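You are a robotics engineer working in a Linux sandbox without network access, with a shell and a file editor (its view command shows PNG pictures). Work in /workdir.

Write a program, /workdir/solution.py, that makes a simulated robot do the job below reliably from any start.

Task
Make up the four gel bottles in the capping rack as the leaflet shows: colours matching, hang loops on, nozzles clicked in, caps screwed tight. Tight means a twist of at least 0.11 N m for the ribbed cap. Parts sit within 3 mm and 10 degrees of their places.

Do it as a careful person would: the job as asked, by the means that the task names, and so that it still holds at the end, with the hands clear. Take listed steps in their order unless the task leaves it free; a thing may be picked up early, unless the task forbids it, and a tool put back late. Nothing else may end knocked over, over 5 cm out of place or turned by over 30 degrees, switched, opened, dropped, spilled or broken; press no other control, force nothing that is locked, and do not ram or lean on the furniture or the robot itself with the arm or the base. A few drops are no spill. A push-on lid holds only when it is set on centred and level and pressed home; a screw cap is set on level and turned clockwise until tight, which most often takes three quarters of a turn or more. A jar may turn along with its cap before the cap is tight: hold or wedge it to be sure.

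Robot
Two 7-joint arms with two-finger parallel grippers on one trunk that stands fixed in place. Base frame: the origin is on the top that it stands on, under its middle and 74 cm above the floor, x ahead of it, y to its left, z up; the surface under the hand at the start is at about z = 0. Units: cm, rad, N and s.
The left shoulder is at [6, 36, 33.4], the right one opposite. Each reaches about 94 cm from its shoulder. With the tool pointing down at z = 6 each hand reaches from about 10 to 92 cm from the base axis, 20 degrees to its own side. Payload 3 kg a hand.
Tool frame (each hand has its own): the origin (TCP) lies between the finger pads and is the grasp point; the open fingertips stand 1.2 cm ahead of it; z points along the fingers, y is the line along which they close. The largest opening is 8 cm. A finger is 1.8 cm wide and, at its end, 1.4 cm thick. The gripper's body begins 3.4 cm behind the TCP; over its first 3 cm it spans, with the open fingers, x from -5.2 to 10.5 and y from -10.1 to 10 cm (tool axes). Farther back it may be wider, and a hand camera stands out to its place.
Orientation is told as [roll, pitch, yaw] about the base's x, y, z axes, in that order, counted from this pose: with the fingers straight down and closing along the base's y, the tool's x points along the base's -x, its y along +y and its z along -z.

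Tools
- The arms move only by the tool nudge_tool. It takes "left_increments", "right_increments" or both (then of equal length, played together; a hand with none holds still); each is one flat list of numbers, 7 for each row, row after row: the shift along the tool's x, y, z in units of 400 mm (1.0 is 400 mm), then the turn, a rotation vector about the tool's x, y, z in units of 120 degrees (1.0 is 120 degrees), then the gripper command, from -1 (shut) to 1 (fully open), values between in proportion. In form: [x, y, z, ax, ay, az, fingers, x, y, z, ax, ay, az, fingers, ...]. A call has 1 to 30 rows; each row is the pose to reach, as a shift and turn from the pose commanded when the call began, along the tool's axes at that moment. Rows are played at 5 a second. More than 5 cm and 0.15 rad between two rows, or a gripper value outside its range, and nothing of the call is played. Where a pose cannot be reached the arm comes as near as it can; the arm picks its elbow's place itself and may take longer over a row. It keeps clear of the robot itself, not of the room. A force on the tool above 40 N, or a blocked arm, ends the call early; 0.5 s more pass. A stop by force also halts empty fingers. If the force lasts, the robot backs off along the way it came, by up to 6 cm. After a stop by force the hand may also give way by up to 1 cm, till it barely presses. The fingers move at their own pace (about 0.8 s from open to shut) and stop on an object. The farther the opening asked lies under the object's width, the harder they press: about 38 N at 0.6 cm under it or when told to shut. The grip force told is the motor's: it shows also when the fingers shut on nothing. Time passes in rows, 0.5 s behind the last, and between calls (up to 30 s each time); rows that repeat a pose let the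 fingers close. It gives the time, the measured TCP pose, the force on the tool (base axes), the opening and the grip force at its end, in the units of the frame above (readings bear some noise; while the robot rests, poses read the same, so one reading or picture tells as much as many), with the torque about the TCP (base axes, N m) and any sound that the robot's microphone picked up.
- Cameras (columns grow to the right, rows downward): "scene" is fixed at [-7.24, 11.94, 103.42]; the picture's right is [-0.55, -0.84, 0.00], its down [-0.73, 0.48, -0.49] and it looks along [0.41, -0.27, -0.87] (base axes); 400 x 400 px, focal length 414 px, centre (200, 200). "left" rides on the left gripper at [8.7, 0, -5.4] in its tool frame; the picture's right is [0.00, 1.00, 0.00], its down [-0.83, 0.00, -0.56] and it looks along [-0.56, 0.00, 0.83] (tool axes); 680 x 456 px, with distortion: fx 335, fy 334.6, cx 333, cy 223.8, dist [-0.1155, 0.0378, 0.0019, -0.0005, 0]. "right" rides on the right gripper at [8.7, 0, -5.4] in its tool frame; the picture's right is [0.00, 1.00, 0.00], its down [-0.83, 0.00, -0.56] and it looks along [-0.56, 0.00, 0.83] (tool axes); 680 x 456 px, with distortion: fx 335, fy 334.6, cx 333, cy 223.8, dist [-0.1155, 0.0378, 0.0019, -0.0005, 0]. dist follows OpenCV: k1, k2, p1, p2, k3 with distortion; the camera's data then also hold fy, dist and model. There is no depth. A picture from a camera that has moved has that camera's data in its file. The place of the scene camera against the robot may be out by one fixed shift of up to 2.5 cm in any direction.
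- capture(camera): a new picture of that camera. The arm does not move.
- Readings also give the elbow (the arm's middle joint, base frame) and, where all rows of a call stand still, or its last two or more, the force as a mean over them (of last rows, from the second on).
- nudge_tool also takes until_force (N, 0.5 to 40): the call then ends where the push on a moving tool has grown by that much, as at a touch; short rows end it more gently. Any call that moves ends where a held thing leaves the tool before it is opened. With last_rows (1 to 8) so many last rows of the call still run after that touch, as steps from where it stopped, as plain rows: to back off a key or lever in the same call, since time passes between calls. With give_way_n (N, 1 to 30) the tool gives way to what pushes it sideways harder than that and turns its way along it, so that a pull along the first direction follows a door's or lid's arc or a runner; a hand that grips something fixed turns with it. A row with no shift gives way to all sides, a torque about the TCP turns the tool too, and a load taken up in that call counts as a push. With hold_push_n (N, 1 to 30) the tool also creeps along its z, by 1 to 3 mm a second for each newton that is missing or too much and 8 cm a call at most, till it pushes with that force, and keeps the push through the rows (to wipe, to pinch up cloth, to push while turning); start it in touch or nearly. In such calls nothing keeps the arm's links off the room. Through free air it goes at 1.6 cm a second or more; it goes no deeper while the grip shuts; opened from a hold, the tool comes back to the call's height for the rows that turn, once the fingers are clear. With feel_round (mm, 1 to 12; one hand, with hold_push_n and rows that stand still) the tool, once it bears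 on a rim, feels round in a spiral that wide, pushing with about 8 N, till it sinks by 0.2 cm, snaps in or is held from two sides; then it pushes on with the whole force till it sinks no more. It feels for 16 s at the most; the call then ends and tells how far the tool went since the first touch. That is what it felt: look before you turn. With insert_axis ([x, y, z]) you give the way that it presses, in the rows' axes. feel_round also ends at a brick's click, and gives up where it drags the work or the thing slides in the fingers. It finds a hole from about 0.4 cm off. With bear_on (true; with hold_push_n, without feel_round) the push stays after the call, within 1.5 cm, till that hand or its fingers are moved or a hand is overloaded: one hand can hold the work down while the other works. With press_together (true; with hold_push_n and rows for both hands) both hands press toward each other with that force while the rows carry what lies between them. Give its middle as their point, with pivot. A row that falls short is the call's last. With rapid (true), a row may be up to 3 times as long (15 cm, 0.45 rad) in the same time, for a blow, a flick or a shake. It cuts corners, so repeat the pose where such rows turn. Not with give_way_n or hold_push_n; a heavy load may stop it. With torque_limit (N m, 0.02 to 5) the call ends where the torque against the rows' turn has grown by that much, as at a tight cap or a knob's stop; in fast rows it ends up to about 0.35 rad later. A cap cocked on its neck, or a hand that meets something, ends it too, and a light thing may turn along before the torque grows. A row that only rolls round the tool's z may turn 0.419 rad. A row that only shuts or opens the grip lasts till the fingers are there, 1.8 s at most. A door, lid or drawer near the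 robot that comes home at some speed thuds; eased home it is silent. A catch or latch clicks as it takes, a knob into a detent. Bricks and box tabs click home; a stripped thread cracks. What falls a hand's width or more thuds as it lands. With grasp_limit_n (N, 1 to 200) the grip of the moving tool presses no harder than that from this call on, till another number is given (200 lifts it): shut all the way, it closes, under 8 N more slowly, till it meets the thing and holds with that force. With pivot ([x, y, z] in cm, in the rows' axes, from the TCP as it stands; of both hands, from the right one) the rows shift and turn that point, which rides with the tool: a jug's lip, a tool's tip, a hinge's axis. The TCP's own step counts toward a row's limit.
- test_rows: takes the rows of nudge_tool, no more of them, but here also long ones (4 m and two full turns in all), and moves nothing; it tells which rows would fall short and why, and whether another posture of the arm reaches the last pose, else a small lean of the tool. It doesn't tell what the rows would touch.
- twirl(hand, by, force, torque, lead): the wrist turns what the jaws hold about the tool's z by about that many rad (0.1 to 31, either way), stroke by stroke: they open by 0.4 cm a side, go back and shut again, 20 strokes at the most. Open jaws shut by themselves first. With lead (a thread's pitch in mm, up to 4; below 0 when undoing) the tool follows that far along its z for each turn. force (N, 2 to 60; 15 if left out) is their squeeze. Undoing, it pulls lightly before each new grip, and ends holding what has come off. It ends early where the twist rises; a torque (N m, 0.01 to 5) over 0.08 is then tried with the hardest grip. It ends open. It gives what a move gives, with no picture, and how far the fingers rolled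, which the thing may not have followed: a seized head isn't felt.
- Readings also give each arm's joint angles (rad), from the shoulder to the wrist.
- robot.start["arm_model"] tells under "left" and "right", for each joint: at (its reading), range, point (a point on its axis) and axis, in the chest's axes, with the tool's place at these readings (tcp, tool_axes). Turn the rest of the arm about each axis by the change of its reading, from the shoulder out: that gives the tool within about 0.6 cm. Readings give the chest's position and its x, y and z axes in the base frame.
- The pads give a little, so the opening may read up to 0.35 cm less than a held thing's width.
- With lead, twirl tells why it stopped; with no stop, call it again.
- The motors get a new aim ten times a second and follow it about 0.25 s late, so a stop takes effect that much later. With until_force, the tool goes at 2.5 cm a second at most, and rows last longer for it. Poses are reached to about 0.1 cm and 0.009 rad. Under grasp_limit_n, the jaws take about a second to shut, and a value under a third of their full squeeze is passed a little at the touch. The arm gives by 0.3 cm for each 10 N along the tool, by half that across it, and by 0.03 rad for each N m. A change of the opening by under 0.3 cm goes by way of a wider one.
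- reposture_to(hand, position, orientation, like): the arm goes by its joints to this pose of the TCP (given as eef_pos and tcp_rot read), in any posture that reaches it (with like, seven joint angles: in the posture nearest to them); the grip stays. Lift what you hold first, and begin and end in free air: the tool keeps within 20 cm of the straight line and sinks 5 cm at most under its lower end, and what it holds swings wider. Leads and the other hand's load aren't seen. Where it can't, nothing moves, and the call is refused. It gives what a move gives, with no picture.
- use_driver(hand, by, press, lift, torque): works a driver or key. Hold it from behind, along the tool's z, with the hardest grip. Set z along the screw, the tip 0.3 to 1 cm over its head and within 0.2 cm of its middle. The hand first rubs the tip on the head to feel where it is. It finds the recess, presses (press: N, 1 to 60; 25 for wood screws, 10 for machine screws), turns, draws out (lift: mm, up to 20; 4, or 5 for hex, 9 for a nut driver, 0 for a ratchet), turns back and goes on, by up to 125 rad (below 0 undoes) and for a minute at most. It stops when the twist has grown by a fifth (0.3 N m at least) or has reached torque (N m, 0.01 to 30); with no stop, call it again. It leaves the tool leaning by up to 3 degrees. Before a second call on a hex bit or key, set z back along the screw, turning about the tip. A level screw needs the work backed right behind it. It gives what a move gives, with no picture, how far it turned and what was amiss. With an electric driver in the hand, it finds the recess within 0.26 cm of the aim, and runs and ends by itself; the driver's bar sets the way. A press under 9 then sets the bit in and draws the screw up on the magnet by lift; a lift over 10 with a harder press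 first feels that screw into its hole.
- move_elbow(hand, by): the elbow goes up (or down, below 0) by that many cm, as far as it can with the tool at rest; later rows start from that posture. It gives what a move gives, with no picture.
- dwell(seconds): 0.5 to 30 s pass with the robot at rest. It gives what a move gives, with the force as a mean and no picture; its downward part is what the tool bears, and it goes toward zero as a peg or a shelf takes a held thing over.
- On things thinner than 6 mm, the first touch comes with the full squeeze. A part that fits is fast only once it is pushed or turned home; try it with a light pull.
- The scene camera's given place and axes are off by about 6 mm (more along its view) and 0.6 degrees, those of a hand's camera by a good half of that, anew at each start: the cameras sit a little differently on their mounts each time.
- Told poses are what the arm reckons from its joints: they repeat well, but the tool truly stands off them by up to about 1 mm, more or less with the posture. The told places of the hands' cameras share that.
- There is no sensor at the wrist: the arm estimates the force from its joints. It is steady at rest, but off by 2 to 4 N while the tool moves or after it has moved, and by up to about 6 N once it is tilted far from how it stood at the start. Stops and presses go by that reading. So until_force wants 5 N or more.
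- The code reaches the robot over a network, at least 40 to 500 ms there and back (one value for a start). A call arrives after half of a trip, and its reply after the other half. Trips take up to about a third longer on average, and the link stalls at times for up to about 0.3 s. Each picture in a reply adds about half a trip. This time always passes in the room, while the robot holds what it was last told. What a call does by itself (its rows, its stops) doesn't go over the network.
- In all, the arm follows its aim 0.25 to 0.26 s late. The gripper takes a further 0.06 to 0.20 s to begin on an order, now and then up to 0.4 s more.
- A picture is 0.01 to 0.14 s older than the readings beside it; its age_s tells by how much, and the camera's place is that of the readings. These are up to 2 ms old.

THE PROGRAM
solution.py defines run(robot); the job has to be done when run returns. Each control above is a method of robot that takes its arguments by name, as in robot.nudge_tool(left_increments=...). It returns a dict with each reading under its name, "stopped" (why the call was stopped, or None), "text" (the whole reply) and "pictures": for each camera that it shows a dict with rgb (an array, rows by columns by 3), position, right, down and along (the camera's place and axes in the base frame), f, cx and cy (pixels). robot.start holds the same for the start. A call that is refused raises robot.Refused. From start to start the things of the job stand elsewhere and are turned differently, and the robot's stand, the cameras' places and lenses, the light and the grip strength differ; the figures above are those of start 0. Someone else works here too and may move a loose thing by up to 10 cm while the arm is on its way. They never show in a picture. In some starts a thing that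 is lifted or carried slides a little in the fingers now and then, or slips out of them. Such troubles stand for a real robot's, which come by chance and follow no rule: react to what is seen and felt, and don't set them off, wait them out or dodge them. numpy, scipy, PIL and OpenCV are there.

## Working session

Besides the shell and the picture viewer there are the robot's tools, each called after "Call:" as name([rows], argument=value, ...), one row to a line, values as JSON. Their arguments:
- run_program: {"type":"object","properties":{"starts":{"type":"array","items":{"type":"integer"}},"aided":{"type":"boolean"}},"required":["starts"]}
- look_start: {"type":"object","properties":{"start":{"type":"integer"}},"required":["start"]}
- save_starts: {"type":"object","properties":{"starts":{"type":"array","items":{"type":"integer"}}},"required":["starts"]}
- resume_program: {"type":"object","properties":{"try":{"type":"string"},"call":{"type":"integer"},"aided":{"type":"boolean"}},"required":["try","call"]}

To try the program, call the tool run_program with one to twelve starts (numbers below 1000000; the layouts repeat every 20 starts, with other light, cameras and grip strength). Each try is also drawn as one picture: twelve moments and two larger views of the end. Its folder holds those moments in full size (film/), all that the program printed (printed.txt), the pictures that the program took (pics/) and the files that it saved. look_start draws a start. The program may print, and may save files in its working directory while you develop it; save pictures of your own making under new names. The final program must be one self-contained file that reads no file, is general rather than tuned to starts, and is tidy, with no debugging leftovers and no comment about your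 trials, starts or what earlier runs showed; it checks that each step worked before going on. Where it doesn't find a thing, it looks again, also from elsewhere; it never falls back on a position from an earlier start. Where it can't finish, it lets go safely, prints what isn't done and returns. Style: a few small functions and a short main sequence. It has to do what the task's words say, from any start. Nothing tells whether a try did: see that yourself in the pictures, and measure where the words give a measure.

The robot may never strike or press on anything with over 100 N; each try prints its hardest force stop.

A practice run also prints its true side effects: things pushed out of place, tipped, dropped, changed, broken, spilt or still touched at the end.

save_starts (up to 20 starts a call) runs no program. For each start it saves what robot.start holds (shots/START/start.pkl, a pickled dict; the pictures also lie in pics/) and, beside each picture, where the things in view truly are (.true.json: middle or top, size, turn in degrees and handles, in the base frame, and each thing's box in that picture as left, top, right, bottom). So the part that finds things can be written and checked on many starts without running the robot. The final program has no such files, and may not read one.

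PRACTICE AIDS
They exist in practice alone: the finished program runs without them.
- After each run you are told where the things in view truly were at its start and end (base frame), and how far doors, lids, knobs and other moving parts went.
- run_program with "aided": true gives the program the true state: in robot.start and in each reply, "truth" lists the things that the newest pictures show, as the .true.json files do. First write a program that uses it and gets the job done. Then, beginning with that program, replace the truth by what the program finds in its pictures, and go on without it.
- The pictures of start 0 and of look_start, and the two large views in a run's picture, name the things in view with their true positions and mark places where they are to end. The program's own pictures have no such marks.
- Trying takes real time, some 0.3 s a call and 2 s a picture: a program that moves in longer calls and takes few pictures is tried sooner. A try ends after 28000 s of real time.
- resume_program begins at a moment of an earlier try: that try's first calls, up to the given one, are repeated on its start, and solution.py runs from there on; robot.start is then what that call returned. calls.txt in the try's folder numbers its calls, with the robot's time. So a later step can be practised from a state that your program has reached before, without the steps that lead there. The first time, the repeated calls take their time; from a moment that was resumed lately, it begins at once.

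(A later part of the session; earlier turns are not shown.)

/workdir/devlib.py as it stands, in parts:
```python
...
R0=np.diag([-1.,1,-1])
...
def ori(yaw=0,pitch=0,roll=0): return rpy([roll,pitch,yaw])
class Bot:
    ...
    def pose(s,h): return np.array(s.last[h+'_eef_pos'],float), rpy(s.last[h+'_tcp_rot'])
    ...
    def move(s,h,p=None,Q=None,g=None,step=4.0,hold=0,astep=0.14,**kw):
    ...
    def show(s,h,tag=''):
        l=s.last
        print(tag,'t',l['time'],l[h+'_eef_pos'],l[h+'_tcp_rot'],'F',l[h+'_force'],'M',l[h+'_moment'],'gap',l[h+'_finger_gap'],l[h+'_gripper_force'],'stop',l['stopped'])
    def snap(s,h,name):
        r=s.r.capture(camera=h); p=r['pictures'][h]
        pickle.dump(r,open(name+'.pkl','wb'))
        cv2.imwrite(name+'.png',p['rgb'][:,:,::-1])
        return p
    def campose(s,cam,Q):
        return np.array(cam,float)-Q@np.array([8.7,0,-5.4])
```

View /workdir/tmp/a.png

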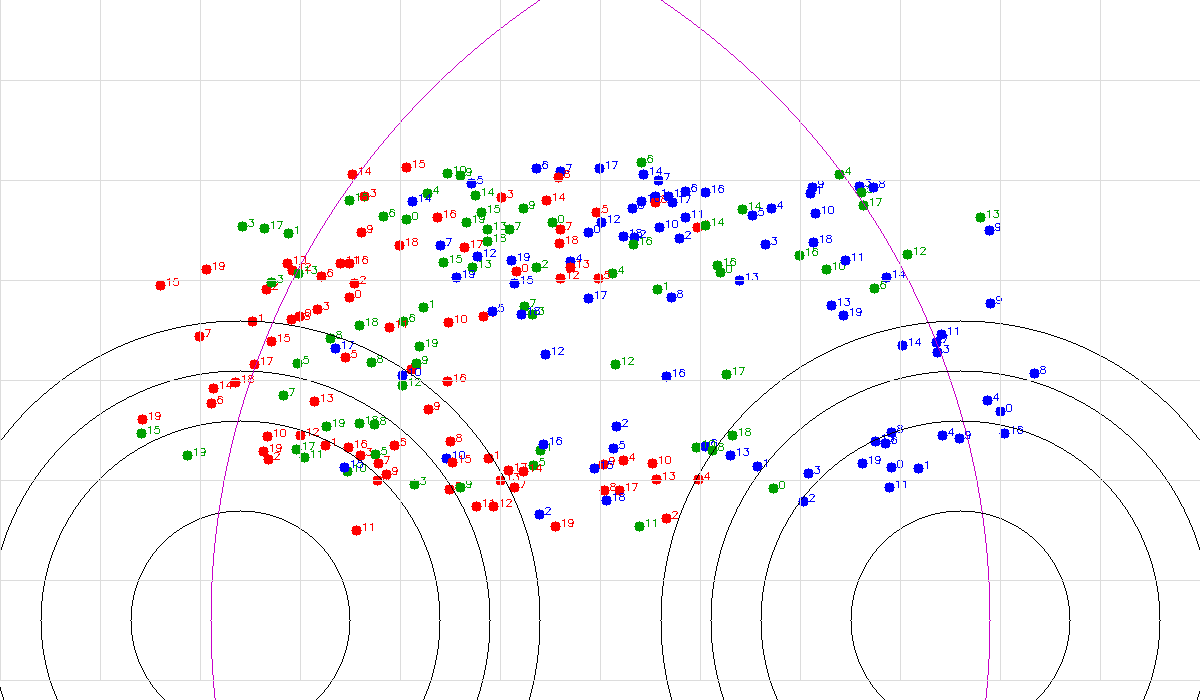

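```bash
cd /workdir; cat > solution.py <<'EOF'
import sys,os
sys.path.insert(0,'/workdir')
from devlib import *
def test(b,h,poses):
    p0,Q0=b.cmd[h]; out=[]
    for p,Q in poses:
        out+=list(Q0.T@(np.array(p)-p0)/40)+list(Rot.from_matrix(Q0.T@Q).as_rotvec()/np.radians(120))+[1]
    r=b.r.test_rows(**{h+'_increments':[float(v) for v in out]})
    return r
def run(robot):
    b=Bot(robot)
    b.move('left',[40,36,25],ori())
    t=time.time()
    for r_ in (28,25,22,19,16):
      for yaw in (0,1.5,-1.5):
        r=test(b,'left',[([40,36,12],ori(yaw)),([6+r_,36,12],ori(yaw)),([6+r_,36,2.5],ori(yaw))])
        print(r_,yaw,r['text'],[k for k in r])
    for r_ in (74,77,80,83):
        r=test(b,'left',[([40,0,12],ori(-1)),([6+r_*.5,36-r_*.866,12],ori(-1)),([6+r_*.5,36-r_*.866,2.5],ori(-1))])
        print(r_,r['text'])
    print(time.time()-t)
    b.move('right',[42,-12,22],ori(0))
    # left camera looks at the right hand
    Q=ori(-1.57,-0.97)
    b.move('left',[40,25,30],ori(-1.57))
    b.move('left',b.campose([42,22,28],Q),Q); b.show('left'); b.snap('left','hand_side')
    b.move('right',[42,-12,22],ori(1.57)); b.snap('left','hand_back')
    b.move('right',[42,-12,22],ori(0))
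    b.move('right',[42,-12,22],ori(-1.0)); b.snap('left','hand_front')
    Q=ori(-1.57,-0.97)
    b.move('right',[42,-8,26],ori(0),g=-1,hold=4); b.move('left',b.campose([42,14,25],Q),Q); b.show('left'); b.snap('left','hand_side2')
    b.move('right',[42,-8,26],ori(1.57),g=-0.4,hold=4); b.snap('left','hand_back2')
    b.move('left',[40,36,25],ori())
    for r_ in (25,22,19,16):
        b.move('left',[6+r_,36,12],ori()); b.show('left'); print(b.last['left_joint angles'],b.last['left_elbow'],b.last['text'][-300:])
        b.cmd['left']=b.pose('left')
EOF
```

```text
(no output)
```

Call:
run_program(starts=[13], aided=true)

```text
start 13: the program ran to its end; ended at 42 s after 39 calls; force stops 0; side effects: none; picture: runs/005_start13/film.png
truly, at the start (base frame, cm): open mint bottle middle [20.0, 10.0, 4.0], turned 93.0 degrees; hang loop middle [30.7, -34.1, 1.6], turned 0.0 degrees; open lemon bottle middle [27.9, 28.6, 4.0], turned -32.0 degrees; hang loop middle [37.2, -34.1, 1.6], turned 0.0 degrees; open rose bottle middle [20.1, -5.6, 4.0], turned 28.0 degrees; hang loop middle [36.2, -27.1, 1.6], turned 0.0 degrees; open lavender bottle middle [41.3, 3.0, 4.0], turned -20.0 degrees; hang loop middle [29.7, -27.1, 1.6], turned 0.0 degrees; dropper nozzle middle [46.3, -38.0, 1.6], turned 62.0 degrees; ribbed cap middle [37.5, -23.1, 2.1], turned 18.0 degrees; dropper nozzle middle [45.1, 11.3, 1.6], turned 46.0 degrees; ribbed cap middle [22.5, -13.0, 2.1], turned -92.0 degrees; dropper nozzle middle [41.3, 12.8, 1.6], turned 52.0 degrees; ribbed cap middle [40.0, -13.9, 2.1], turned 41.0 degrees; dropper nozzle middle [40.7, 30.2, 1.6], turned 39.0 degrees; ribbed cap middle [23.9, -27.5, 2.1], turned 91.0 degrees
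truly, at the end (base frame, cm): open mint bottle middle [20.0, 10.0, 4.0], turned 93.0 degrees; hang loop middle [30.7, -34.1, 1.6], turned 0.0 degrees; open lemon bottle middle [27.9, 28.6, 4.0], turned -32.0 degrees; hang loop middle [37.2, -34.1, 1.6], turned 0.0 degrees; open rose bottle middle [20.1, -5.6, 4.0], turned 28.0 degrees; hang loop middle [36.2, -27.1, 1.6], turned 0.0 degrees; open lavender bottle middle [41.3, 3.0, 4.0], turned -20.0 degrees; hang loop middle [29.7, -27.1, 1.6], turned 0.0 degrees; dropper nozzle middle [46.3, -38.0, 1.6], turned 62.0 degrees; ribbed cap middle [37.5, -23.1, 2.1], turned 18.0 degrees; dropper nozzle middle [45.1, 11.3, 1.6], turned 46.0 degrees; ribbed cap middle [22.5, -13.0, 2.1], turned -92.0 degrees; dropper nozzle middle [41.3, 12.8, 1.6], turned 52.0 degrees; ribbed cap middle [40.0, -13.9, 2.1], turned 41.0 degrees; dropper nozzle middle [40.7, 30.2, 1.6], turned 39.0 degrees; ribbed cap middle [23.9, -27.5, 2.1], turned 91.0 degrees
ear posture reaches the last pose from here)
8.861363887786865
 t 13.7 [40.01, 26.79, 29.18] [0.003, -0.004, -1.298] F [-0.6, 0.2, -0.2] M [-0.07, 0.06, -0.21] gap 8.0 0.1 stop stopped in row 2 (left hand): the arm was blocked (forearm on something outside); the commanded pose is now the measured one
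 t 29.0 [40.57, 21.19, 29.1] [-0.028, -0.237, -1.358] F [-0.9, -1.1, -0.4] M [-0.01, -0.06, 0.09] gap 8.0 0.0 stop stopped in row 4 (left hand): the arm was blocked (forearm on something outside); the commanded pose is now the measured one
 t 39.5 [32.56, 36.05, 14.21] [-0.002, -0.004, 0.002] F [0.0, 0.0, -0.3] M [0.08, 0.03, 0.03] gap 8.0 0.0 stop None
[-0.918, -1.051, 1.326, 3.033, 1.272, 1.079, -0.799] [-3.7, 10.2, 50.89]  0.328, 2.475, 0.077, 0.845, -0.96]
right_elbow: [6.8, -32.9, 65.89]
left joints allow a turn about the tool's z of: [2.793, 0.0]
chest position: [0.0, -0.01, 33.4]
chest axes: [[1.0, 0.0001, 0.0], [-0.0001, 1.0, 0.0], [0.0, 0.0, 1.0]]
hardest press of base, trunk or arm so far: 48 N
stops so far: 3
 t 40.4 [32.59, 36.04, 14.22] [-0.002, -0.002, 0.002] F [0.0, 0.6, 0.1] M [0.2, 0.15, -0.01] gap 8.0 0.1 stop None
[-0.918, -1.049, 1.325, 3.033, 1.271, 1.079, -0.799] [-3.7, 10.2, 50.89]  -0.19, 0.326, 2.475, 0.077, 0.845, -0.96]
right_elbow: [6.8, -32.9, 65.89]
left joints allow a turn about the tool's z of: [2.793, 0.0]
chest position: [0.0, -0.01, 33.4]
chest axes: [[1.0, 0.0, 0.0], [0.0, 1.0, 0.0], [0.0, 0.0, 1.0]]
hardest press of base, trunk or arm so far: 48 N
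stops so far: 3
 t 41.3 [32.59, 36.04, 14.22] [-0.002, -0.002, 0.002] F [0.1, 0.8, 0.0] M [0.13, 0.17, 0.04] gap 8.0 0.1 stop None
[-0.918, -1.049, 1.325, 3.033, 1.271, 1.079, -0.799] [-3.7, 10.2, 50.89]  -0.19, 0.326, 2.475, 0.077, 0.845, -0.96]
right_elbow: [6.8, -32.9, 65.89]
left joints allow a turn about the tool's z of: [2.793, 0.0]
chest position: [0.0, -0.01, 33.4]
chest axes: [[1.0, 0.0, 0.0], [0.0, 1.0, 0.0], [0.0, 0.0, 1.0]]
hardest press of base, trunk or arm so far: 48 N
stops so far: 3
 t 42.2 [32.59, 36.04, 14.22] [-0.002, -0.002, 0.002] F [0.0, 0.8, -0.2] M [0.08, 0.15, 0.01] gap 8.0 0.0 stop None
[-0.918, -1.049, 1.325, 3.033, 1.271, 1.079, -0.799] [-3.7, 10.2, 50.89]  -0.19, 0.326, 2.475, 0.077, 0.845, -0.96]
right_elbow: [6.8, -32.9, 65.89]
left joints allow a turn about the tool's z of: [2.793, 0.0]
chest position: [0.0, -0.01, 33.4]
chest axes: [[1.0, 0.0, 0.0], [0.0, 1.0, 0.0], [0.0, 0.0, 1.0]]
hardest press of base, trunk or arm so far: 48 N
stops so far: 3
```

```bash
cd /workdir; cut -c1-420 runs/005_start13/printed.txt | head -60 | awk 'length>0' | head -48
```

```text
28 0 every row is in reach ['stopped', 'text', 'every row is in reach', 'truth', 'pictures']
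28 1.5 every row is in reach ['stopped', 'text', 'every row is in reach', 'truth', 'pictures']
28 -1.5 every row is in reach ['stopped', 'text', 'every row is in reach', 'truth', 'pictures']
25 0 left hand would fall short: row 2, 3 (row 2: the arm would meet the robot's body; short by 3.0 cm and 0.0 rad; another posture of the arm reaches the last pose) ['stopped', 'text', 'left hand would fall short', 'truth', 'pictures']
25 1.5 left hand would fall short: row 2 (row 2: the arm would meet the robot's body; short by 1.8 cm and 0.0 rad; another posture of the arm reaches the last pose) ['stopped', 'text', 'left hand would fall short', 'truth', 'pictures']
25 -1.5 left hand would fall short: row 2, 3 (row 2: the arm would meet the robot's body; short by 3.0 cm and 0.0 rad; another posture of the arm reaches the last pose) ['stopped', 'text', 'left hand would fall short', 'truth', 'pictures']
22 0 left hand would fall short: row 2, 3 (row 2: joint 4 at its end (1 is at the shoulder); short by 4.3 cm and 0.0 rad; another posture of the arm reaches the last pose) ['stopped', 'text', 'left hand would fall short', 'truth', 'pictures']
22 1.5 left hand would fall short: row 2, 3 (row 2: the arm would meet the robot's body; short by 4.9 cm and 0.0 rad; another posture of the arm reaches the last pose) ['stopped', 'text', 'left hand would fall short', 'truth', 'pictures']
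22 -1.5 left hand would fall short: row 2, 3 (row 2: the arm would meet the robot's body; short by 6.0 cm and 0.0 rad; another posture of the arm reaches the last pose) ['stopped', 'text', 'left hand would fall short', 'truth', 'pictures']
19 0 left hand would fall short: row 2, 3 (row 2: the arm would meet the robot's body; short by 7.3 cm and 0.0 rad; no clear posture reaches the last pose from here; it does with the tool turned by [0.0, 0.262, 0.0] rad about the base axes) ['stopped', 'text', 'left hand would fall short', 'truth', 'pictures']
19 1.5 left hand would fall short: row 2, 3 (row 2: the arm would meet the robot's body; short by 7.9 cm and 0.0 rad; no clear posture reaches the last pose from here; it does with the tool turned by [0.017, 0.262, 0.0] rad about the base axes) ['stopped', 'text', 'left hand would fall short', 'truth', 'pictures']
19 -1.5 left hand would fall short: row 2, 3 (row 2: the arm would meet the robot's body; short by 9.0 cm and 0.0 rad; no clear posture reaches the last pose from here; it does with the tool turned by [-0.017, 0.262, 0.0] rad about the base axes) ['stopped', 'text', 'left hand would fall short', 'truth', 'pictures']
16 0 left hand would fall short: row 2, 3 (row 2: the arm would meet the robot's body; short by 12.0 cm and 0.0 rad; no clear posture reaches the last pose from here) ['stopped', 'text', 'left hand would fall short', 'truth', 'pictures']
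16 1.5 left hand would fall short: row 2, 3 (row 2: the arm would meet the robot's body; short by 10.8 cm and 0.0 rad; no clear posture reaches the last pose from here) ['stopped', 'text', 'left hand would fall short', 'truth', 'pictures']
16 -1.5 left hand would fall short: row 2, 3 (row 2: the arm would meet the robot's body; short by 12.0 cm and 0.0 rad; no clear posture reaches the last pose from here) ['stopped', 'text', 'left hand would fall short', 'truth', 'pictures']
74 every row is in reach
77 every row is in reach
80 left hand would fall short: row 2, 3 (row 2: the arm would meet the other arm; short by 1.8 cm and 0.0 rad; another posture of the arm reaches the last pose)
83 left hand would fall short: row 2, 3 (row 2: the arm would meet the other arm; short by 4.7 cm and 0.0 rad; no clear posture reaches the last pose from here)
8.861363887786865
 t 13.7 [40.01, 26.79, 29.18] [0.003, -0.004, -1.298] F [-0.6, 0.2, -0.2] M [-0.07, 0.06, -0.21] gap 8.0 0.1 stop stopped in row 2 (left hand): the arm was blocked (forearm on something outside); the commanded pose is now the measured one
 t 29.0 [40.57, 21.19, 29.1] [-0.028, -0.237, -1.358] F [-0.9, -1.1, -0.4] M [-0.01, -0.06, 0.09] gap 8.0 0.0 stop stopped in row 4 (left hand): the arm was blocked (forearm on something outside); the commanded pose is now the measured one
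 t 39.5 [32.56, 36.05, 14.21] [-0.002, -0.004, 0.002] F [0.0, 0.0, -0.3] M [0.08, 0.03, 0.03] gap 8.0 0.0 stop None
[-0.918, -1.051, 1.326, 3.033, 1.272, 1.079, -0.799] [-3.7, 10.2, 50.89]  0.328, 2.475, 0.077, 0.845, -0.96]
right_elbow: [6.8, -32.9, 65.89]
left joints allow a turn about the tool's z of: [2.793, 0.0]
chest position: [0.0, -0.01, 33.4]
chest axes: [[1.0, 0.0001, 0.0], [-0.0001, 1.0, 0.0], [0.0, 0.0, 1.0]]
hardest press of base, trunk or arm so far: 48 N
stops so far: 3
 t 40.4 [32.59, 36.04, 14.22] [-0.002, -0.002, 0.002] F [0.0, 0.6, 0.1] M [0.2, 0.15, -0.01] gap 8.0 0.1 stop None
[-0.918, -1.049, 1.325, 3.033, 1.271, 1.079, -0.799] [-3.7, 10.2, 50.89]  -0.19, 0.326, 2.475, 0.077, 0.845, -0.96]
right_elbow: [6.8, -32.9, 65.89]
left joints allow a turn about the tool's z of: [2.793, 0.0]
chest position: [0.0, -0.01, 33.4]
chest axes: [[1.0, 0.0, 0.0], [0.0, 1.0, 0.0], [0.0, 0.0, 1.0]]
hardest press of base, trunk or arm so far: 48 N
stops so far: 3
 t 41.3 [32.59, 36.04, 14.22] [-0.002, -0.002, 0.002] F [0.1, 0.8, 0.0] M [0.13, 0.17, 0.04] gap 8.0 0.1 stop None
[-0.918, -1.049, 1.325, 3.033, 1.271, 1.079, -0.799] [-3.7, 10.2, 50.89]  -0.19, 0.326, 2.475, 0.077, 0.845, -0.96]
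right_elbow: [6.8, -32.9, 65.89]
left joints allow a turn about the tool's z of: [2.793, 0.0]
chest position: [0.0, -0.01, 33.4]
chest axes: [[1.0, 0.0, 0.0], [0.0, 1.0, 0.0], [0.0, 0.0, 1.0]]
hardest press of base, trunk or arm so far: 48 N
stops so far: 3
 t 42.2 [32.59, 36.04, 14.22] [-0.002, -0.002, 0.002] F [0.0, 0.8, -0.2] M [0.08, 0.15, 0.01] gap 8.0 0.0 stop None
[-0.918, -1.049, 1.325, 3.033, 1.271, 1.079, -0.799] [-3.7, 10.2, 50.89]  -0.19, 0.326, 2.475, 0.077, 0.845, -0.96]
```

View /workdir/runs/005_start13/film.png

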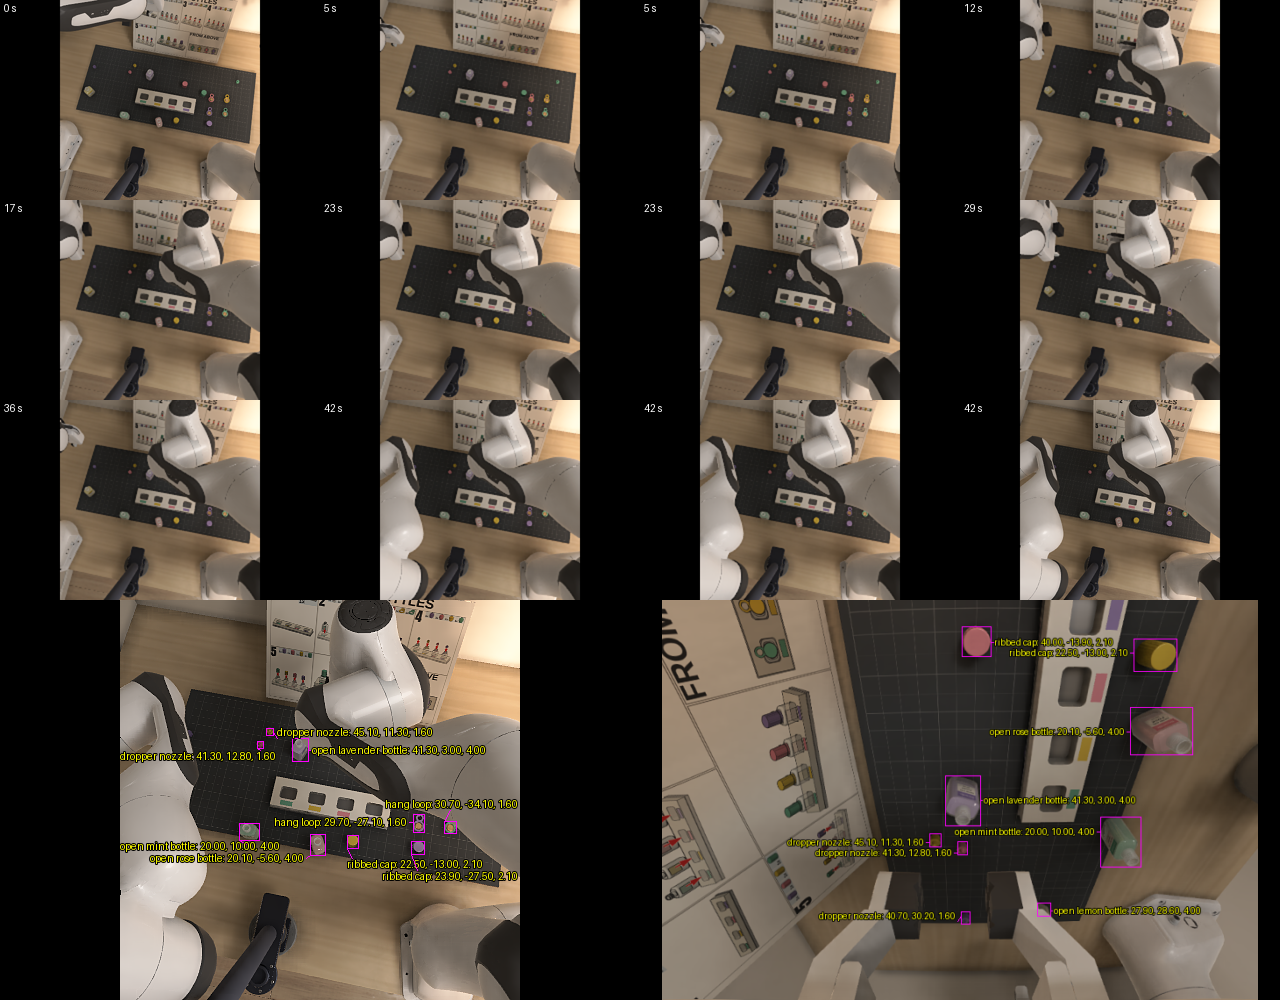

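```bash
cd /workdir; cat >> devlib.py <<'EOF'
    def js(s,h,tag=''):
        l=s.last; print(tag,'t',l['time'],l[h+'_eef_pos'],l[h+'_tcp_rot'],'q',l[h+'_joint angles'],'elb',l[h+'_elbow'],l['stopped'])
    def repo(s,h,p,Q,like=None):
        e=Rot.from_matrix(Q@R0.T).as_euler('xyz')
        kw={} if like is None else {'like':[float(v) for v in like]}
        try: s.last=s.r.reposture_to(hand=h,position=[float(v) for v in p],orientation=[float(v) for v in e],**kw)
        except s.r.Refused as ex:
            print('REFUSED',ex); return None
        s.cmd[h]=(np.array(p,float),Q) if not s.last['stopped'] else s.pose(h)
        return s.last
class Kin:
    def __init__(s,start,h):
        m=start['arm_model'][h]; s.at=np.array(m['at']); s.rng=np.array(m['range']); s.pt=np.array(m['point'])+np.array(start['chest position'])
        s.ax=np.array(m['axis']); s.ax/=np.linalg.norm(s.ax,axis=1)[:,None]
        s.tcp=np.array(m['tcp'])+np.array(start['chest position']); s.Q=Rot.from_matrix(np.array(m['tool_axes']).T).as_matrix()
    def fk(s,q):
        R=np.eye(3); t=np.zeros(3); P=[];A=[]
        for i in range(7):
            p=R@s.pt[i]+t; a=R@s.ax[i]; P.append(p); A.append(a)
            D=cv2.Rodrigues(a*(q[i]-s.at[i]))[0]
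            R=D@R; t=D@(t-p)+p
        return R@s.tcp+t,R@s.Q,np.array(P),np.array(A)
    def ik(s,p,Q,q0,q3=None):
        q=np.array(q0,float)
        if q3 is not None: q[2]=q3
        for it in range(60):
            pp,QQ,P,A=s.fk(q)
            e=np.r_[(p-pp)/40,cv2.Rodrigues(Q@QQ.T)[0].ravel()]
            if np.linalg.norm(e)<1e-4: return q
            J=np.vstack([np.cross(A,pp-P).T/40,A.T])
            if q3 is not None: J[:,2]=0
            dq=J.T@np.linalg.solve(J@J.T+1e-4*np.eye(6),e)
            q=np.clip(q+dq*min(1,0.5/np.abs(dq).max()),s.rng[:,0],s.rng[:,1])
        return None
EOF
cat > solution.py <<'EOF'
import sys,os
sys.path.insert(0,'/workdir')
from devlib import *
def run(robot):
    b=Bot(robot); h='left'; K=Kin(robot.start,h)
    b.move('right',[40,-45,30],ori()); b.js('right')
    b.js(h)
    b.move(h,[40,25,25],ori()); b.js(h)
    for y in (-.5,-1,-1.5,-2,-2.5,-1.5,0,1,1.5):
        b.move(h,[40,25,25],ori(y)); b.js(h,y)
    b.move(h,hold=10); b.js(h,'hold')
    b.move(h,[40,25,25],ori(0)); b.js(h)
    for y in (-1.5,-3,1.5,0):
        q0=np.array(b.last[h+'_joint angles']); q0[6]=y+.3
        q=K.ik(np.array([40,25,25.]),ori(y),q0,0); print('want',q.round(3))
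        b.repo(h,[40,25,25],ori(y),q); b.js(h,'repo')
        b.move(h,[40,25,13]); b.js(h,' down')
        b.move(h,[40,25,25]); b.js(h,' up')
    b.move(h,[30,-6,20],ori(0)); b.js(h,'rack')
    b.move(h,[30,-6,14],ori(0)); b.js(h,'rack')
    b.move(h,[30,-6,14],ori(-1.57)); b.js(h,'rack')
    b.move(h,[30,-6,14],ori(-3.1)); b.js(h,'rack')
    q=K.ik(np.array([40,25,25.]),ori(0),K.at,0); print('want',q.round(3))
    b.move(h,[30,-6,22])
    b.repo(h,[40,25,25],ori(0),q); b.js(h,'repo'); print(b.last['text'])
    b.move('right',[42,-12,22],ori(0))
    Q=ori(-1.57,-0.97)
    b.move('left',[40,25,30],ori(-1.57)); b.js(h)
    b.move('left',b.campose([42,22,28],Q),Q); b.js('left'); b.snap('left','hand_side')
    b.move('right',[42,-12,22],ori(1.57)); b.snap('left','hand_back')
    b.move('right',[42,-12,22],ori(0))
    b.move('right',[42,-12,22],ori(-1.57)); b.snap('left','hand_front')
    b.move('right',[42,-8,26],ori(0),g=-1,hold=4); b.move('left',b.campose([42,14,25],Q),Q); b.show('left'); b.snap('left','hand_side2')
    b.move('right',[42,-8,26],ori(1.57),g=-0.4,hold=4); b.snap('left','hand_back2')
EOF
```

```text
(no output)
```

Call:
run_program(starts=[15], aided=true)

```text
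start 15: the program ran to its end; ended at 97 s after 45 calls; force stops 0; side effects: none; picture: runs/006_start15/film.png
truly, at the start (base frame, cm): open mint bottle middle [21.8, 14.8, 4.0], turned 32.0 degrees; hang loop middle [30.7, -14.1, 1.6], turned 0.0 degrees; open lemon bottle middle [39.5, 44.0, 4.0], turned -60.0 degrees; hang loop middle [37.2, -14.1, 1.6], turned 0.0 degrees; open rose bottle middle [33.9, 32.9, 4.0], turned 111.0 degrees; hang loop middle [36.2, -7.1, 1.6], turned 0.0 degrees; open lavender bottle middle [51.3, 19.4, 4.0], turned 83.0 degrees; hang loop middle [29.7, -7.1, 1.6], turned 0.0 degrees; dropper nozzle middle [48.0, 25.1, 1.6], turned 75.0 degrees; ribbed cap middle [21.2, 0.6, 2.1], turned 82.0 degrees; dropper nozzle middle [41.8, 15.7, 1.6], turned -134.0 degrees; ribbed cap middle [48.4, -6.8, 2.1], turned 54.0 degrees; dropper nozzle middle [46.8, 11.9, 1.6], turned 84.0 degrees; ribbed cap middle [39.7, 8.6, 2.1], turned 62.0 degrees; dropper nozzle middle [24.7, 45.9, 1.6], turned -123.0 degrees; ribbed cap middle [21.3, 25.6, 2.1], turned -115.0 degrees
truly, at the end (base frame, cm): open mint bottle middle [21.8, 14.8, 4.0], turned 32.0 degrees; hang loop middle [30.7, -14.1, 1.6], turned 0.0 degrees; open lemon bottle middle [39.5, 44.0, 4.0], turned -60.0 degrees; hang loop middle [37.2, -14.1, 1.6], turned 0.0 degrees; open rose bottle middle [33.9, 32.9, 4.0], turned 111.0 degrees; hang loop middle [36.2, -7.1, 1.6], turned 0.0 degrees; open lavender bottle middle [51.3, 19.4, 4.0], turned 83.0 degrees; hang loop middle [29.7, -7.1, 1.6], turned 0.0 degrees; dropper nozzle middle [48.0, 25.1, 1.6], turned 75.0 degrees; ribbed cap middle [21.2, 0.6, 2.1], turned 82.0 degrees; dropper nozzle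 middle [41.8, 15.7, 1.6], turned -134.0 degrees; ribbed cap middle [48.4, -6.8, 2.1], turned 54.0 degrees; dropper nozzle middle [46.8, 11.9, 1.6], turned 84.0 degrees; ribbed cap middle [39.7, 8.6, 2.1], turned 62.0 degrees; dropper nozzle middle [24.7, 45.9, 1.6], turned -123.0 degrees; ribbed cap middle [21.3, 25.6, 2.1], turned -115.0 degrees
, -0.124, 0.054, 2.862, 0.005, 0.403, 1.808] elb [10.0, 34.52, 65.82] None
 up t 48.3 [39.93, 25.03, 25.05] [-0.003, -0.004, 1.497] q [0.298, -0.48, 0.016, 2.782, 0.005, 0.838, 1.808] elb [-1.0, 38.0, 65.2] None
want [ 0.313 -0.474  0.     2.779 -0.     0.837  0.313]
repo t 51.3 [39.96, 25.02, 24.95] [-0.003, 0.002, -0.005] q [0.318, -0.475, -0.005, 2.78, 0.0, 0.836, 0.307] elb [-0.8, 38.3, 65.3] None
 down t 52.6 [39.98, 24.97, 13.02] [-0.002, 0.002, -0.002] q [0.312, -0.126, 0.002, 2.862, 0.009, 0.407, 0.304] elb [10.0, 34.7, 65.81] None
 up t 53.9 [39.95, 25.05, 24.95] [-0.004, -0.001, -0.002] q [0.305, -0.478, 0.007, 2.784, 0.007, 0.834, 0.304] elb [-0.89, 38.09, 65.29] None
rack t 56.6 [29.92, -6.01, 19.99] [0.002, 0.0, 0.0] q [0.56, 0.014, 0.492, 2.433, -0.012, 0.698, 1.063] elb [10.48, 28.6, 64.89] None
rack t 57.7 [29.99, -6.04, 14.02] [0.002, 0.0, 0.0] q [0.572, 0.166, 0.466, 2.452, -0.145, 0.548, 1.155] elb [14.51, 26.1, 63.3] None
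rack t 60.9 [29.95, -6.03, 13.97] [0.0, 0.002, -1.573] q [0.379, 0.19, 0.653, 2.45, -0.222, 0.553, -0.361] elb [15.7, 26.79, 63.21] None
rack t 63.9 [29.95, -6.05, 13.97] [-0.002, 0.0, -3.103] q [0.143, 0.241, 0.876, 2.442, -0.346, 0.572, -1.803] elb [17.59, 27.9, 62.79] None
want [ 0.313 -0.474  0.     2.779 -0.     0.837  0.313]
repo t 69.1 [39.98, 24.96, 25.0] [0.004, -0.003, -0.005] q [0.293, -0.476, 0.023, 2.782, 0.007, 0.834, 0.305] elb [-0.89, 37.89, 65.29] None
time: 69.1
left_eef_pos: [39.98, 24.96, 25.0]
left_tcp_rot: [0.004, -0.003, -0.005]
left_force: [-0.7, 0.6, 0.1]
left_moment: [0.0, -0.16, -0.05]
left_finger_gap: 8.0
left_gripper_force: 0.0
left_joint angles: [0.293, -0.476, 0.023, 2.782, 0.007, 0.834, 0.305]
left_elbow: [-0.89, 37.89, 65.29]
right_eef_pos: [39.99, -45.05, 29.98]
right_tcp_rot: [0.0, 0.0, 0.0]
right_force: [0.0, 0.1, 0.0]
right_moment: [0.08, 0.16, -0.19]
right_finger_gap: 8.0
right_gripper_force: 0.1
right_joint angles: [0.082, -0.613, -0.333, 2.714, -0.222, 1.025, -0.079]
right_elbow: [-5.51, -39.6, 63.69]
chest position: [-0.0, -0.0, 33.41]
chest axes: [[1.0, 0.0, 0.0], [0.0, 1.0, 0.0], [0.0, 0.0, 1.0]]
 t 74.8 [39.98, 25.02, 30.01] [0.002, -0.003, -1.576] q [0.578, -0.581, -0.26, 2.702, -0.164, 1.009, -1.129] elb [-1.79, 43.6, 64.2] None
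 t 77.0 [41.99, 12.67, 32.1] [0.005, -0.972, -1.576] q [1.244, -0.682, -0.878, 2.747, 0.74, 0.567, -1.772] elb [6.91, 53.0, 61.3] None
 t 92.7 [42.0, 4.58, 29.04] [0.004, -0.971, -1.574] F [0.4, -0.3, 0.1] M [0.05, 0.02, 0.04] gap 8.0 0.0 stop None
```

```bash
cd /workdir; head -27 runs/006_start15/printed.txt | cut -c1-170; python3 -c "
import cv2,numpy as np
d='runs/006_start15/'
f=lambda n: cv2.resize(cv2.imread(d+n+'.png')[::-1,::-1][60:,80:600],None,fx=1.2,fy=1.2,interpolation=cv2.INTER_CUBIC)
cv2.imwrite('tmp/a.png',np.vstack([np.hstack([f('hand_side'),f('hand_back')]),np.hstack([f('hand_side2'),f('hand_front')])]))"
```

```text
 t 3.0 [39.95, -45.08, 29.99] [0.002, -0.002, 0.001] q [0.082, -0.614, -0.335, 2.714, -0.222, 1.025, -0.08] elb [-5.6, -39.7, 63.69] None
 t 3.0 [54.77, 38.87, 27.32] [0.0, 0.0, 0.003] q [-0.047, -0.103, -0.012, 2.351, -0.002, 0.894, -0.056] elb [10.99, 36.33, 65.71] None
 t 4.9 [39.99, 24.97, 24.97] [0.002, -0.002, 0.003] q [0.136, -0.483, 0.19, 2.78, 0.115, 0.84, 0.232] elb [-1.7, 35.51, 65.1] None
-0.5 t 6.5 [40.01, 24.95, 24.99] [0.0, 0.0, -0.504] q [0.227, -0.476, 0.093, 2.779, 0.058, 0.838, -0.234] elb [-1.21, 36.92, 65.31] None
-1 t 8.1 [40.02, 24.98, 24.98] [0.0, 0.0, -1.007] q [0.316, -0.473, -0.003, 2.779, -0.002, 0.838, -0.693] elb [-0.71, 38.2, 65.29] None
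-1.5 t 9.6 [40.03, 25.02, 24.96] [0.0, 0.0, -1.506] q [0.405, -0.475, -0.098, 2.779, -0.059, 0.838, -1.148] elb [-0.3, 39.59, 65.3] None
-2 t 11.1 [40.03, 25.02, 24.99] [0.0, 0.0, -2.009] q [0.494, -0.482, -0.192, 2.779, -0.119, 0.841, -1.606] elb [0.21, 40.9, 65.2] None
-2.5 t 12.6 [40.01, 25.01, 25.0] [0.002, 0.0, -2.505] q [0.583, -0.492, -0.286, 2.777, -0.178, 0.846, -2.056] elb [0.61, 42.28, 65.0] None
-1.5 t 15.0 [40.02, 25.05, 24.96] [-0.002, -0.002, -1.501] q [0.401, -0.476, -0.096, 2.779, -0.058, 0.838, -1.145] elb [-0.28, 39.51, 65.3] None
0 t 17.9 [40.02, 24.98, 24.98] [-0.002, -0.002, 0.0] q [0.138, -0.482, 0.185, 2.779, 0.117, 0.84, 0.223] elb [-1.61, 35.51, 65.21] None
1 t 20.2 [40.04, 24.98, 25.01] [0.0, -0.002, 0.999] q [-0.042, -0.506, 0.375, 2.773, 0.234, 0.855, 1.134] elb [-2.38, 32.6, 64.79] None
1.5 t 21.8 [40.04, 24.98, 24.98] [0.0, 0.002, 1.503] q [-0.133, -0.524, 0.468, 2.77, 0.302, 0.869, 1.585] elb [-2.81, 31.13, 64.48] None
hold t 24.8 [40.04, 24.99, 24.97] [0.0, 0.002, 1.501] q [-0.133, -0.522, 0.468, 2.77, 0.302, 0.869, 1.585] elb [-2.81, 31.13, 64.48] None
 t 27.7 [40.03, 24.97, 25.01] [0.003, 0.0, -0.005] q [0.141, -0.48, 0.182, 2.775, 0.108, 0.845, 0.227] elb [-1.49, 35.62, 65.2] None
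want [ 0.313 -0.475  0.     2.78  -0.     0.837 -1.187]
repo t 30.5 [39.99, 24.99, 24.99] [0.002, 0.0, -1.499] q [0.33, -0.476, -0.017, 2.78, -0.012, 0.836, -1.176] elb [-0.69, 38.49, 65.29] None
 down t 31.8 [40.02, 25.05, 12.99] [0.0, 0.002, -1.498] q [0.333, -0.124, -0.024, 2.862, -0.01, 0.403, -1.178] elb [10.09, 34.79, 65.78] None
 up t 33.1 [39.96, 25.0, 25.0] [0.004, 0.0, -1.499] q [0.333, -0.478, -0.021, 2.782, -0.014, 0.834, -1.175] elb [-0.8, 38.52, 65.31] None
want [ 0.313 -0.475  0.     2.78  -0.     0.837 -2.687]
repo t 36.1 [39.97, 25.01, 24.95] [0.004, 0.0, -3.0] q [0.339, -0.476, -0.028, 2.782, -0.014, 0.834, -2.677] elb [-0.7, 38.6, 65.31] None
 down t 37.4 [39.97, 25.01, 13.02] [0.002, 0.0, -2.999] q [0.356, -0.126, -0.047, 2.862, -0.009, 0.403, -2.681] elb [10.09, 34.91, 65.81] None
 up t 38.7 [39.96, 24.98, 25.0] [0.004, 0.003, -2.999] q [0.319, -0.478, -0.007, 2.782, -0.003, 0.833, -2.684] elb [-0.81, 38.31, 65.27] None
want [ 0.313 -0.475  0.     2.779 -0.     0.837  1.813]
repo t 45.7 [39.98, 24.95, 24.98] [-0.002, -0.003, 1.499] q [0.284, -0.475, 0.031, 2.78, 0.014, 0.836, 1.803] elb [-0.89, 37.69, 65.31] None
 down t 47.0 [39.98, 25.04, 12.94] [0.0, -0.005, 1.498] q [0.262, -0.124, 0.054, 2.862, 0.005, 0.403, 1.808] elb [10.0, 34.52, 65.82] None
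 up t 48.3 [39.93, 25.03, 25.05] [-0.003, -0.004, 1.497] q [0.298, -0.48, 0.016, 2.782, 0.005, 0.838, 1.808] elb [-1.0, 38.0, 65.2] None
want [ 0.313 -0.474  0.     2.779 -0.     0.837  0.313]
```

View /workdir/tmp/a.png

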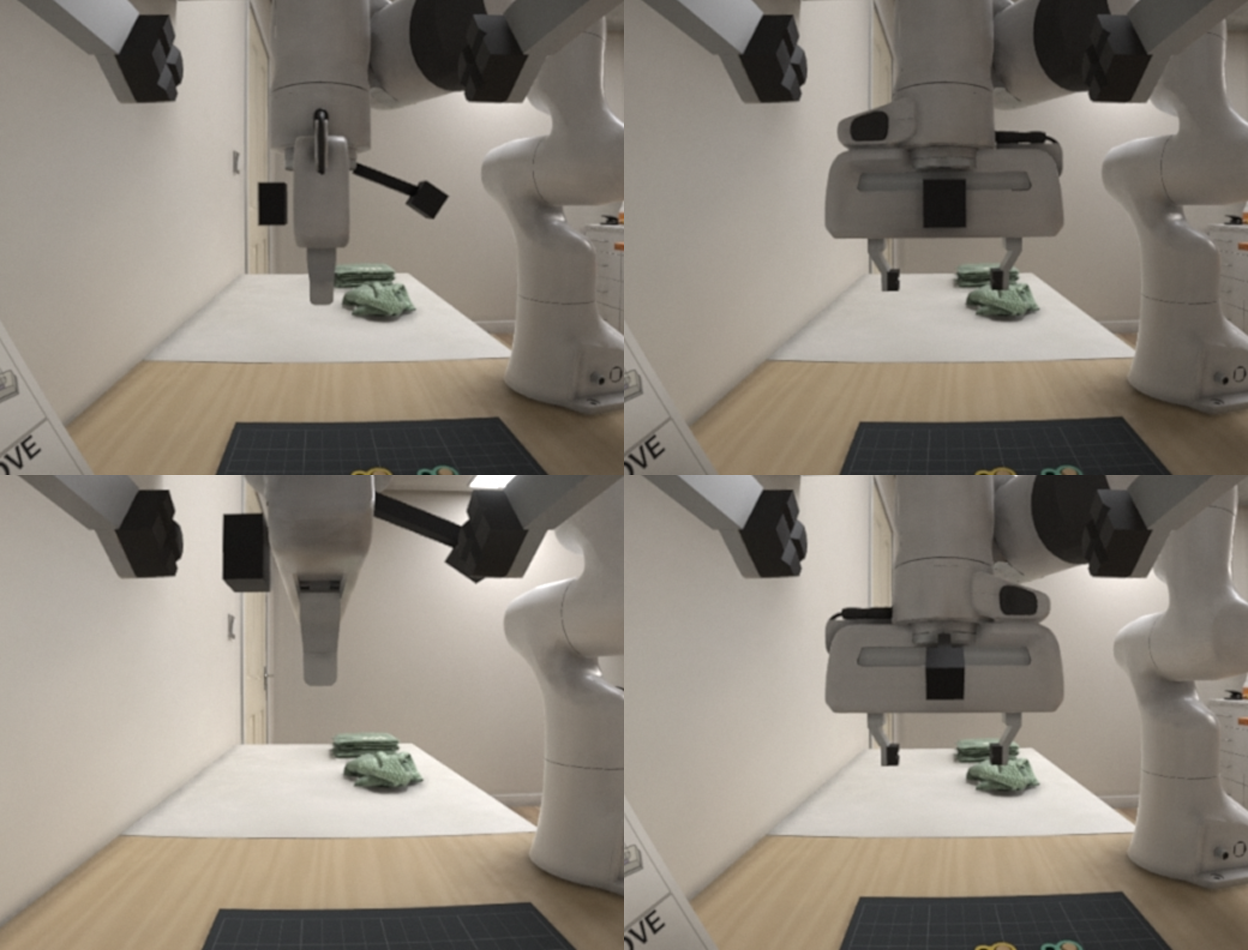

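```bash
cd /workdir; cat > solution.py <<'EOF'
import sys,os
sys.path.insert(0,'/workdir')
from devlib import *
def go(b,K,h,p,Q,yaw):
    p=np.array(p,float); sg=1 if h=='left' else -1
    az=np.arctan2(p[1]-36*sg,p[0]-6)
    q0=np.array([-sg*az,0,0,2.4,0,.8,sg*(yaw-az)])
    q=K[h].ik(p,Q,q0,0)
    if q is None: print('no ik',h,p,yaw); return False
    return b.repo(h,p,Q,q) is not None
def look(b,K,h,target,dist,yaw,pitch,name):
    Q=ori(yaw,pitch)
    al=Q@np.array([-0.5635,0,0.8261])
    p=b.campose(np.array(target)-al*dist,Q)
    if go(b,K,h,p,Q,yaw): b.js(h,name); b.snap(h,name)
def run(robot):
    b=Bot(robot); K={h:Kin(robot.start,h) for h in ('left','right')}
    t=time.time()
    go(b,K,'left',[35,34,55],ori(),0); b.js('left')
    h='right'
    for i,(yaw,pitch,d) in enumerate([(0,0,22),(1.57,0,22),(3.14,0,22),(3.14,.4,20),(1.57,.4,24),(0,.59,20),(0,0,15),(-.7,0,17),(0.7,0,17)]):
        look(b,K,h,[30.4,-6.6,3.2],d,yaw,pitch,f'R{i}')
    go(b,K,h,[38,-20,22],ori(),0)
    look(b,K,h,[40.8,-12,3.5],12,0,0,'Rn0')
    look(b,K,h,[40.8,-12,4],11,0,-.5,'Rn1')
    look(b,K,h,[40.8,-12,3.5],12,0,.4,'Rn2')
    go(b,K,h,[38,-20,18],ori(),0)
    look(b,K,h,[36.5,-34,4],12,0,0,'Rl0')
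    look(b,K,h,[36.5,-34,4],12,0,0.5,'Rl1')
    look(b,K,h,[36.5,-34,4],12,1.57,0,'Rl2')
    go(b,K,h,[40,-8,20],ori(),0)
    look(b,K,h,[47.2,-3.2,5],12,0,0,'Rc0')
    look(b,K,h,[47.2,-3.2,5],12,0,-.4,'Rc1')
    go(b,K,h,[40,-8,25],ori(),0)
    go(b,K,h,[35,-36,55],ori(),0)
    h='left'
    for i,(yaw,pitch,d) in enumerate([(0,0,24),(-1.57,0,22),(-3.14,0,22),(-1.57,.4,24),(0,.59,20),(0,0,16)]):
        look(b,K,h,[30.4,-6.6,3.2],d,yaw,pitch,f'L{i}')
    go(b,K,h,[40,5,22],ori(),0)
    for i,(yaw,pitch) in enumerate([(.54,0),(.54,-.5),(.54,.59),(-1.03,0),(-1.03,-.4)]):
        look(b,K,h,[40.9,8.4,8],13,yaw,pitch,f'Lb{i}')
    print(time.time()-t)
EOF
```

```text
(no output)
```

Call:
run_program(starts=[0])

```text
start 0: the program ran to its end; ended at 76 s after 59 calls; force stops 0; side effects: none; picture: runs/007_start0/film.png
truly, at the start (base frame, cm): open mint bottle middle [40.9, 8.4, 4.0], turned -59.0 degrees; hang loop middle [30.7, -34.1, 1.6], turned 0.0 degrees; open lemon bottle middle [20.0, 22.3, 4.0], turned 7.0 degrees; hang loop middle [37.2, -34.1, 1.6], turned 0.0 degrees; open rose bottle middle [36.4, 30.1, 4.0], turned 171.0 degrees; hang loop middle [36.2, -27.1, 1.6], turned 0.0 degrees; open lavender bottle middle [38.3, 25.1, 4.0], turned 96.0 degrees; hang loop middle [29.7, -27.1, 1.6], turned 0.0 degrees; dropper nozzle middle [40.8, -12.0, 1.6], turned -146.0 degrees; ribbed cap middle [21.3, -29.1, 2.1], turned 98.0 degrees; dropper nozzle middle [46.1, 19.4, 1.6], turned -102.0 degrees; ribbed cap middle [44.8, 1.2, 2.1], turned -178.0 degrees; dropper nozzle middle [19.2, -17.3, 1.6], turned -85.0 degrees; ribbed cap middle [26.9, -40.0, 2.1], turned 45.0 degrees; dropper nozzle middle [45.8, 4.8, 1.6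], turned 60.0 degrees; ribbed cap middle [47.2, -3.2, 2.1], turned 69.0 degrees
truly, at the end (base frame, cm): open mint bottle middle [40.9, 8.4, 4.0], turned -59.0 degrees; hang loop middle [30.7, -34.1, 1.6], turned 0.0 degrees; open lemon bottle middle [20.0, 22.3, 4.0], turned 7.0 degrees; hang loop middle [37.2, -34.1, 1.6], turned 0.0 degrees; open rose bottle middle [36.4, 30.1, 4.0], turned 171.0 degrees; hang loop middle [36.2, -27.1, 1.6], turned 0.0 degrees; open lavender bottle middle [38.3, 25.1, 4.0], turned 96.0 degrees; hang loop middle [29.7, -27.1, 1.6], turned 0.0 degrees; dropper nozzle middle [40.8, -12.0, 1.6], turned -146.0 degrees; ribbed cap middle [21.3, -29.1, 2.1], turned 98.0 degrees; dropper nozzle middle [46.1, 19.4, 1.6], turned -102.0 degrees; ribbed cap middle [44.8, 1.2, 2.1], turned -178.0 degrees; dropper nozzle middle [19.2, -17.3, 1.6], turned -85.0 degrees; ribbed cap middle [26.9, -40.0, 2.1], turned 45.0 degrees; dropper nozzle middle [45.8, 4.8, 1.6], turned 60.0 degrees; ribbed cap middle [47.2, -3.2, 2.1], turned 69.0 degrees
815, 0.007, 0.367, 0.18] elb [10.29, -30.71, 65.3] None
Rn0 t 27.7 [42.76, -11.98, 7.97] [-0.002, 0.002, -0.002] q [0.567, 0.222, 0.01, 2.594, -0.009, 0.328, 0.586] elb [18.59, -27.91, 62.4] None
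no ik right [ 41.22758288 -12.           8.43501765] 0
Rn2 t 29.3 [44.28, -12.02, 6.9] [0.0, 0.398, 0.0] q [0.492, 0.379, 0.014, 2.293, 0.248, 0.836, 0.305] elb [22.99, -26.8, 59.68] None
Rl0 t 32.9 [38.48, -33.93, 8.5] [0.002, 0.004, 0.0] q [0.073, -0.014, -0.009, 2.948, 0.007, 0.211, 0.058] elb [13.81, -35.49, 65.08] None
Rl1 t 34.7 [40.34, -34.0, 7.03] [-0.002, 0.496, 0.002] q [0.059, 0.225, -0.009, 2.552, 0.03, 0.86, 0.023] elb [21.11, -35.19, 62.41] None
Rl2 t 37.6 [36.47, -32.08, 8.52] [0.001, -0.003, 1.573] q [0.033, -0.052, 0.106, 3.004, 0.045, 0.192, -1.478] elb [12.5, -34.89, 65.39] None
Rc0 t 43.0 [49.19, -3.19, 9.48] [0.0, 0.0, 0.002] q [0.614, 0.382, 0.033, 2.248, -0.024, 0.513, 0.667] elb [21.69, -24.61, 59.6] None
Rc1 t 45.5 [47.21, -3.16, 9.91] [-0.002, -0.4, 0.0] q [0.618, 0.328, -0.003, 2.374, -1.131, 0.25, 1.696] elb [20.69, -25.58, 60.61] None
L0 t 52.5 [25.58, -6.6, 17.67] [0.0, -0.002, 0.002] q [1.126, 0.024, 0.016, 2.498, -0.002, 0.62, 1.143] elb [9.82, 27.8, 64.8] None
L1 t 55.7 [30.39, -2.93, 15.98] [0.0, -0.002, -1.571] q [0.984, 0.04, 0.026, 2.534, 0.0, 0.565, -0.56] elb [11.12, 27.9, 64.61] None
L2 t 58.8 [34.05, -6.57, 15.95] [-0.002, 0.002, 3.14] q [0.927, 0.164, 0.061, 2.361, -0.019, 0.618, -2.14] elb [13.6, 25.1, 63.19] None
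L3 t 62.1 [30.45, -7.74, 18.36] [-0.002, 0.399, -1.573] q [1.152, 0.258, -0.035, 2.094, -0.176, 1.157, -0.354] elb [12.79, 21.48, 61.88] None
L4 t 64.3 [34.47, -6.65, 13.86] [-0.002, 0.594, 0.0] q [0.84, 0.398, 0.003, 2.046, 0.473, 1.162, 0.552] elb [19.2, 21.19, 59.28] None
L5 t 66.2 [30.09, -6.63, 10.99] [0.002, 0.002, 0.0] q [1.089, 0.237, -0.03, 2.433, 0.017, 0.475, 1.045] elb [13.41, 22.37, 62.2] None
Lb0 t 69.1 [42.1, 9.15, 13.25] [0.002, 0.002, 0.539] q [0.641, 0.091, 0.0, 2.567, 0.003, 0.487, 1.176] elb [14.89, 29.4, 64.12] None
no ik left [39.73904023  7.70408632 13.34464698] 0.54
Lb2 t 70.9 [44.43, 10.48, 11.67] [-0.002, 0.59, 0.536] q [0.387, 0.302, 0.049, 2.278, 0.562, 0.997, 0.559] elb [21.79, 29.11, 61.11] None
Lb3 t 73.0 [41.6, 7.2, 13.34] [0.002, 0.002, -1.035] q [0.562, 0.106, 0.113, 2.543, -0.031, 0.494, -0.332] elb [15.22, 29.11, 64.0] None
Lb4 t 75.9 [40.5, 9.08, 13.43] [0.004, -0.401, -1.033] q [0.709, 0.072, 0.113, 2.662, 1.356, 0.073, -1.555] elb [13.29, 28.5, 64.3] None
67.54525852203369
```

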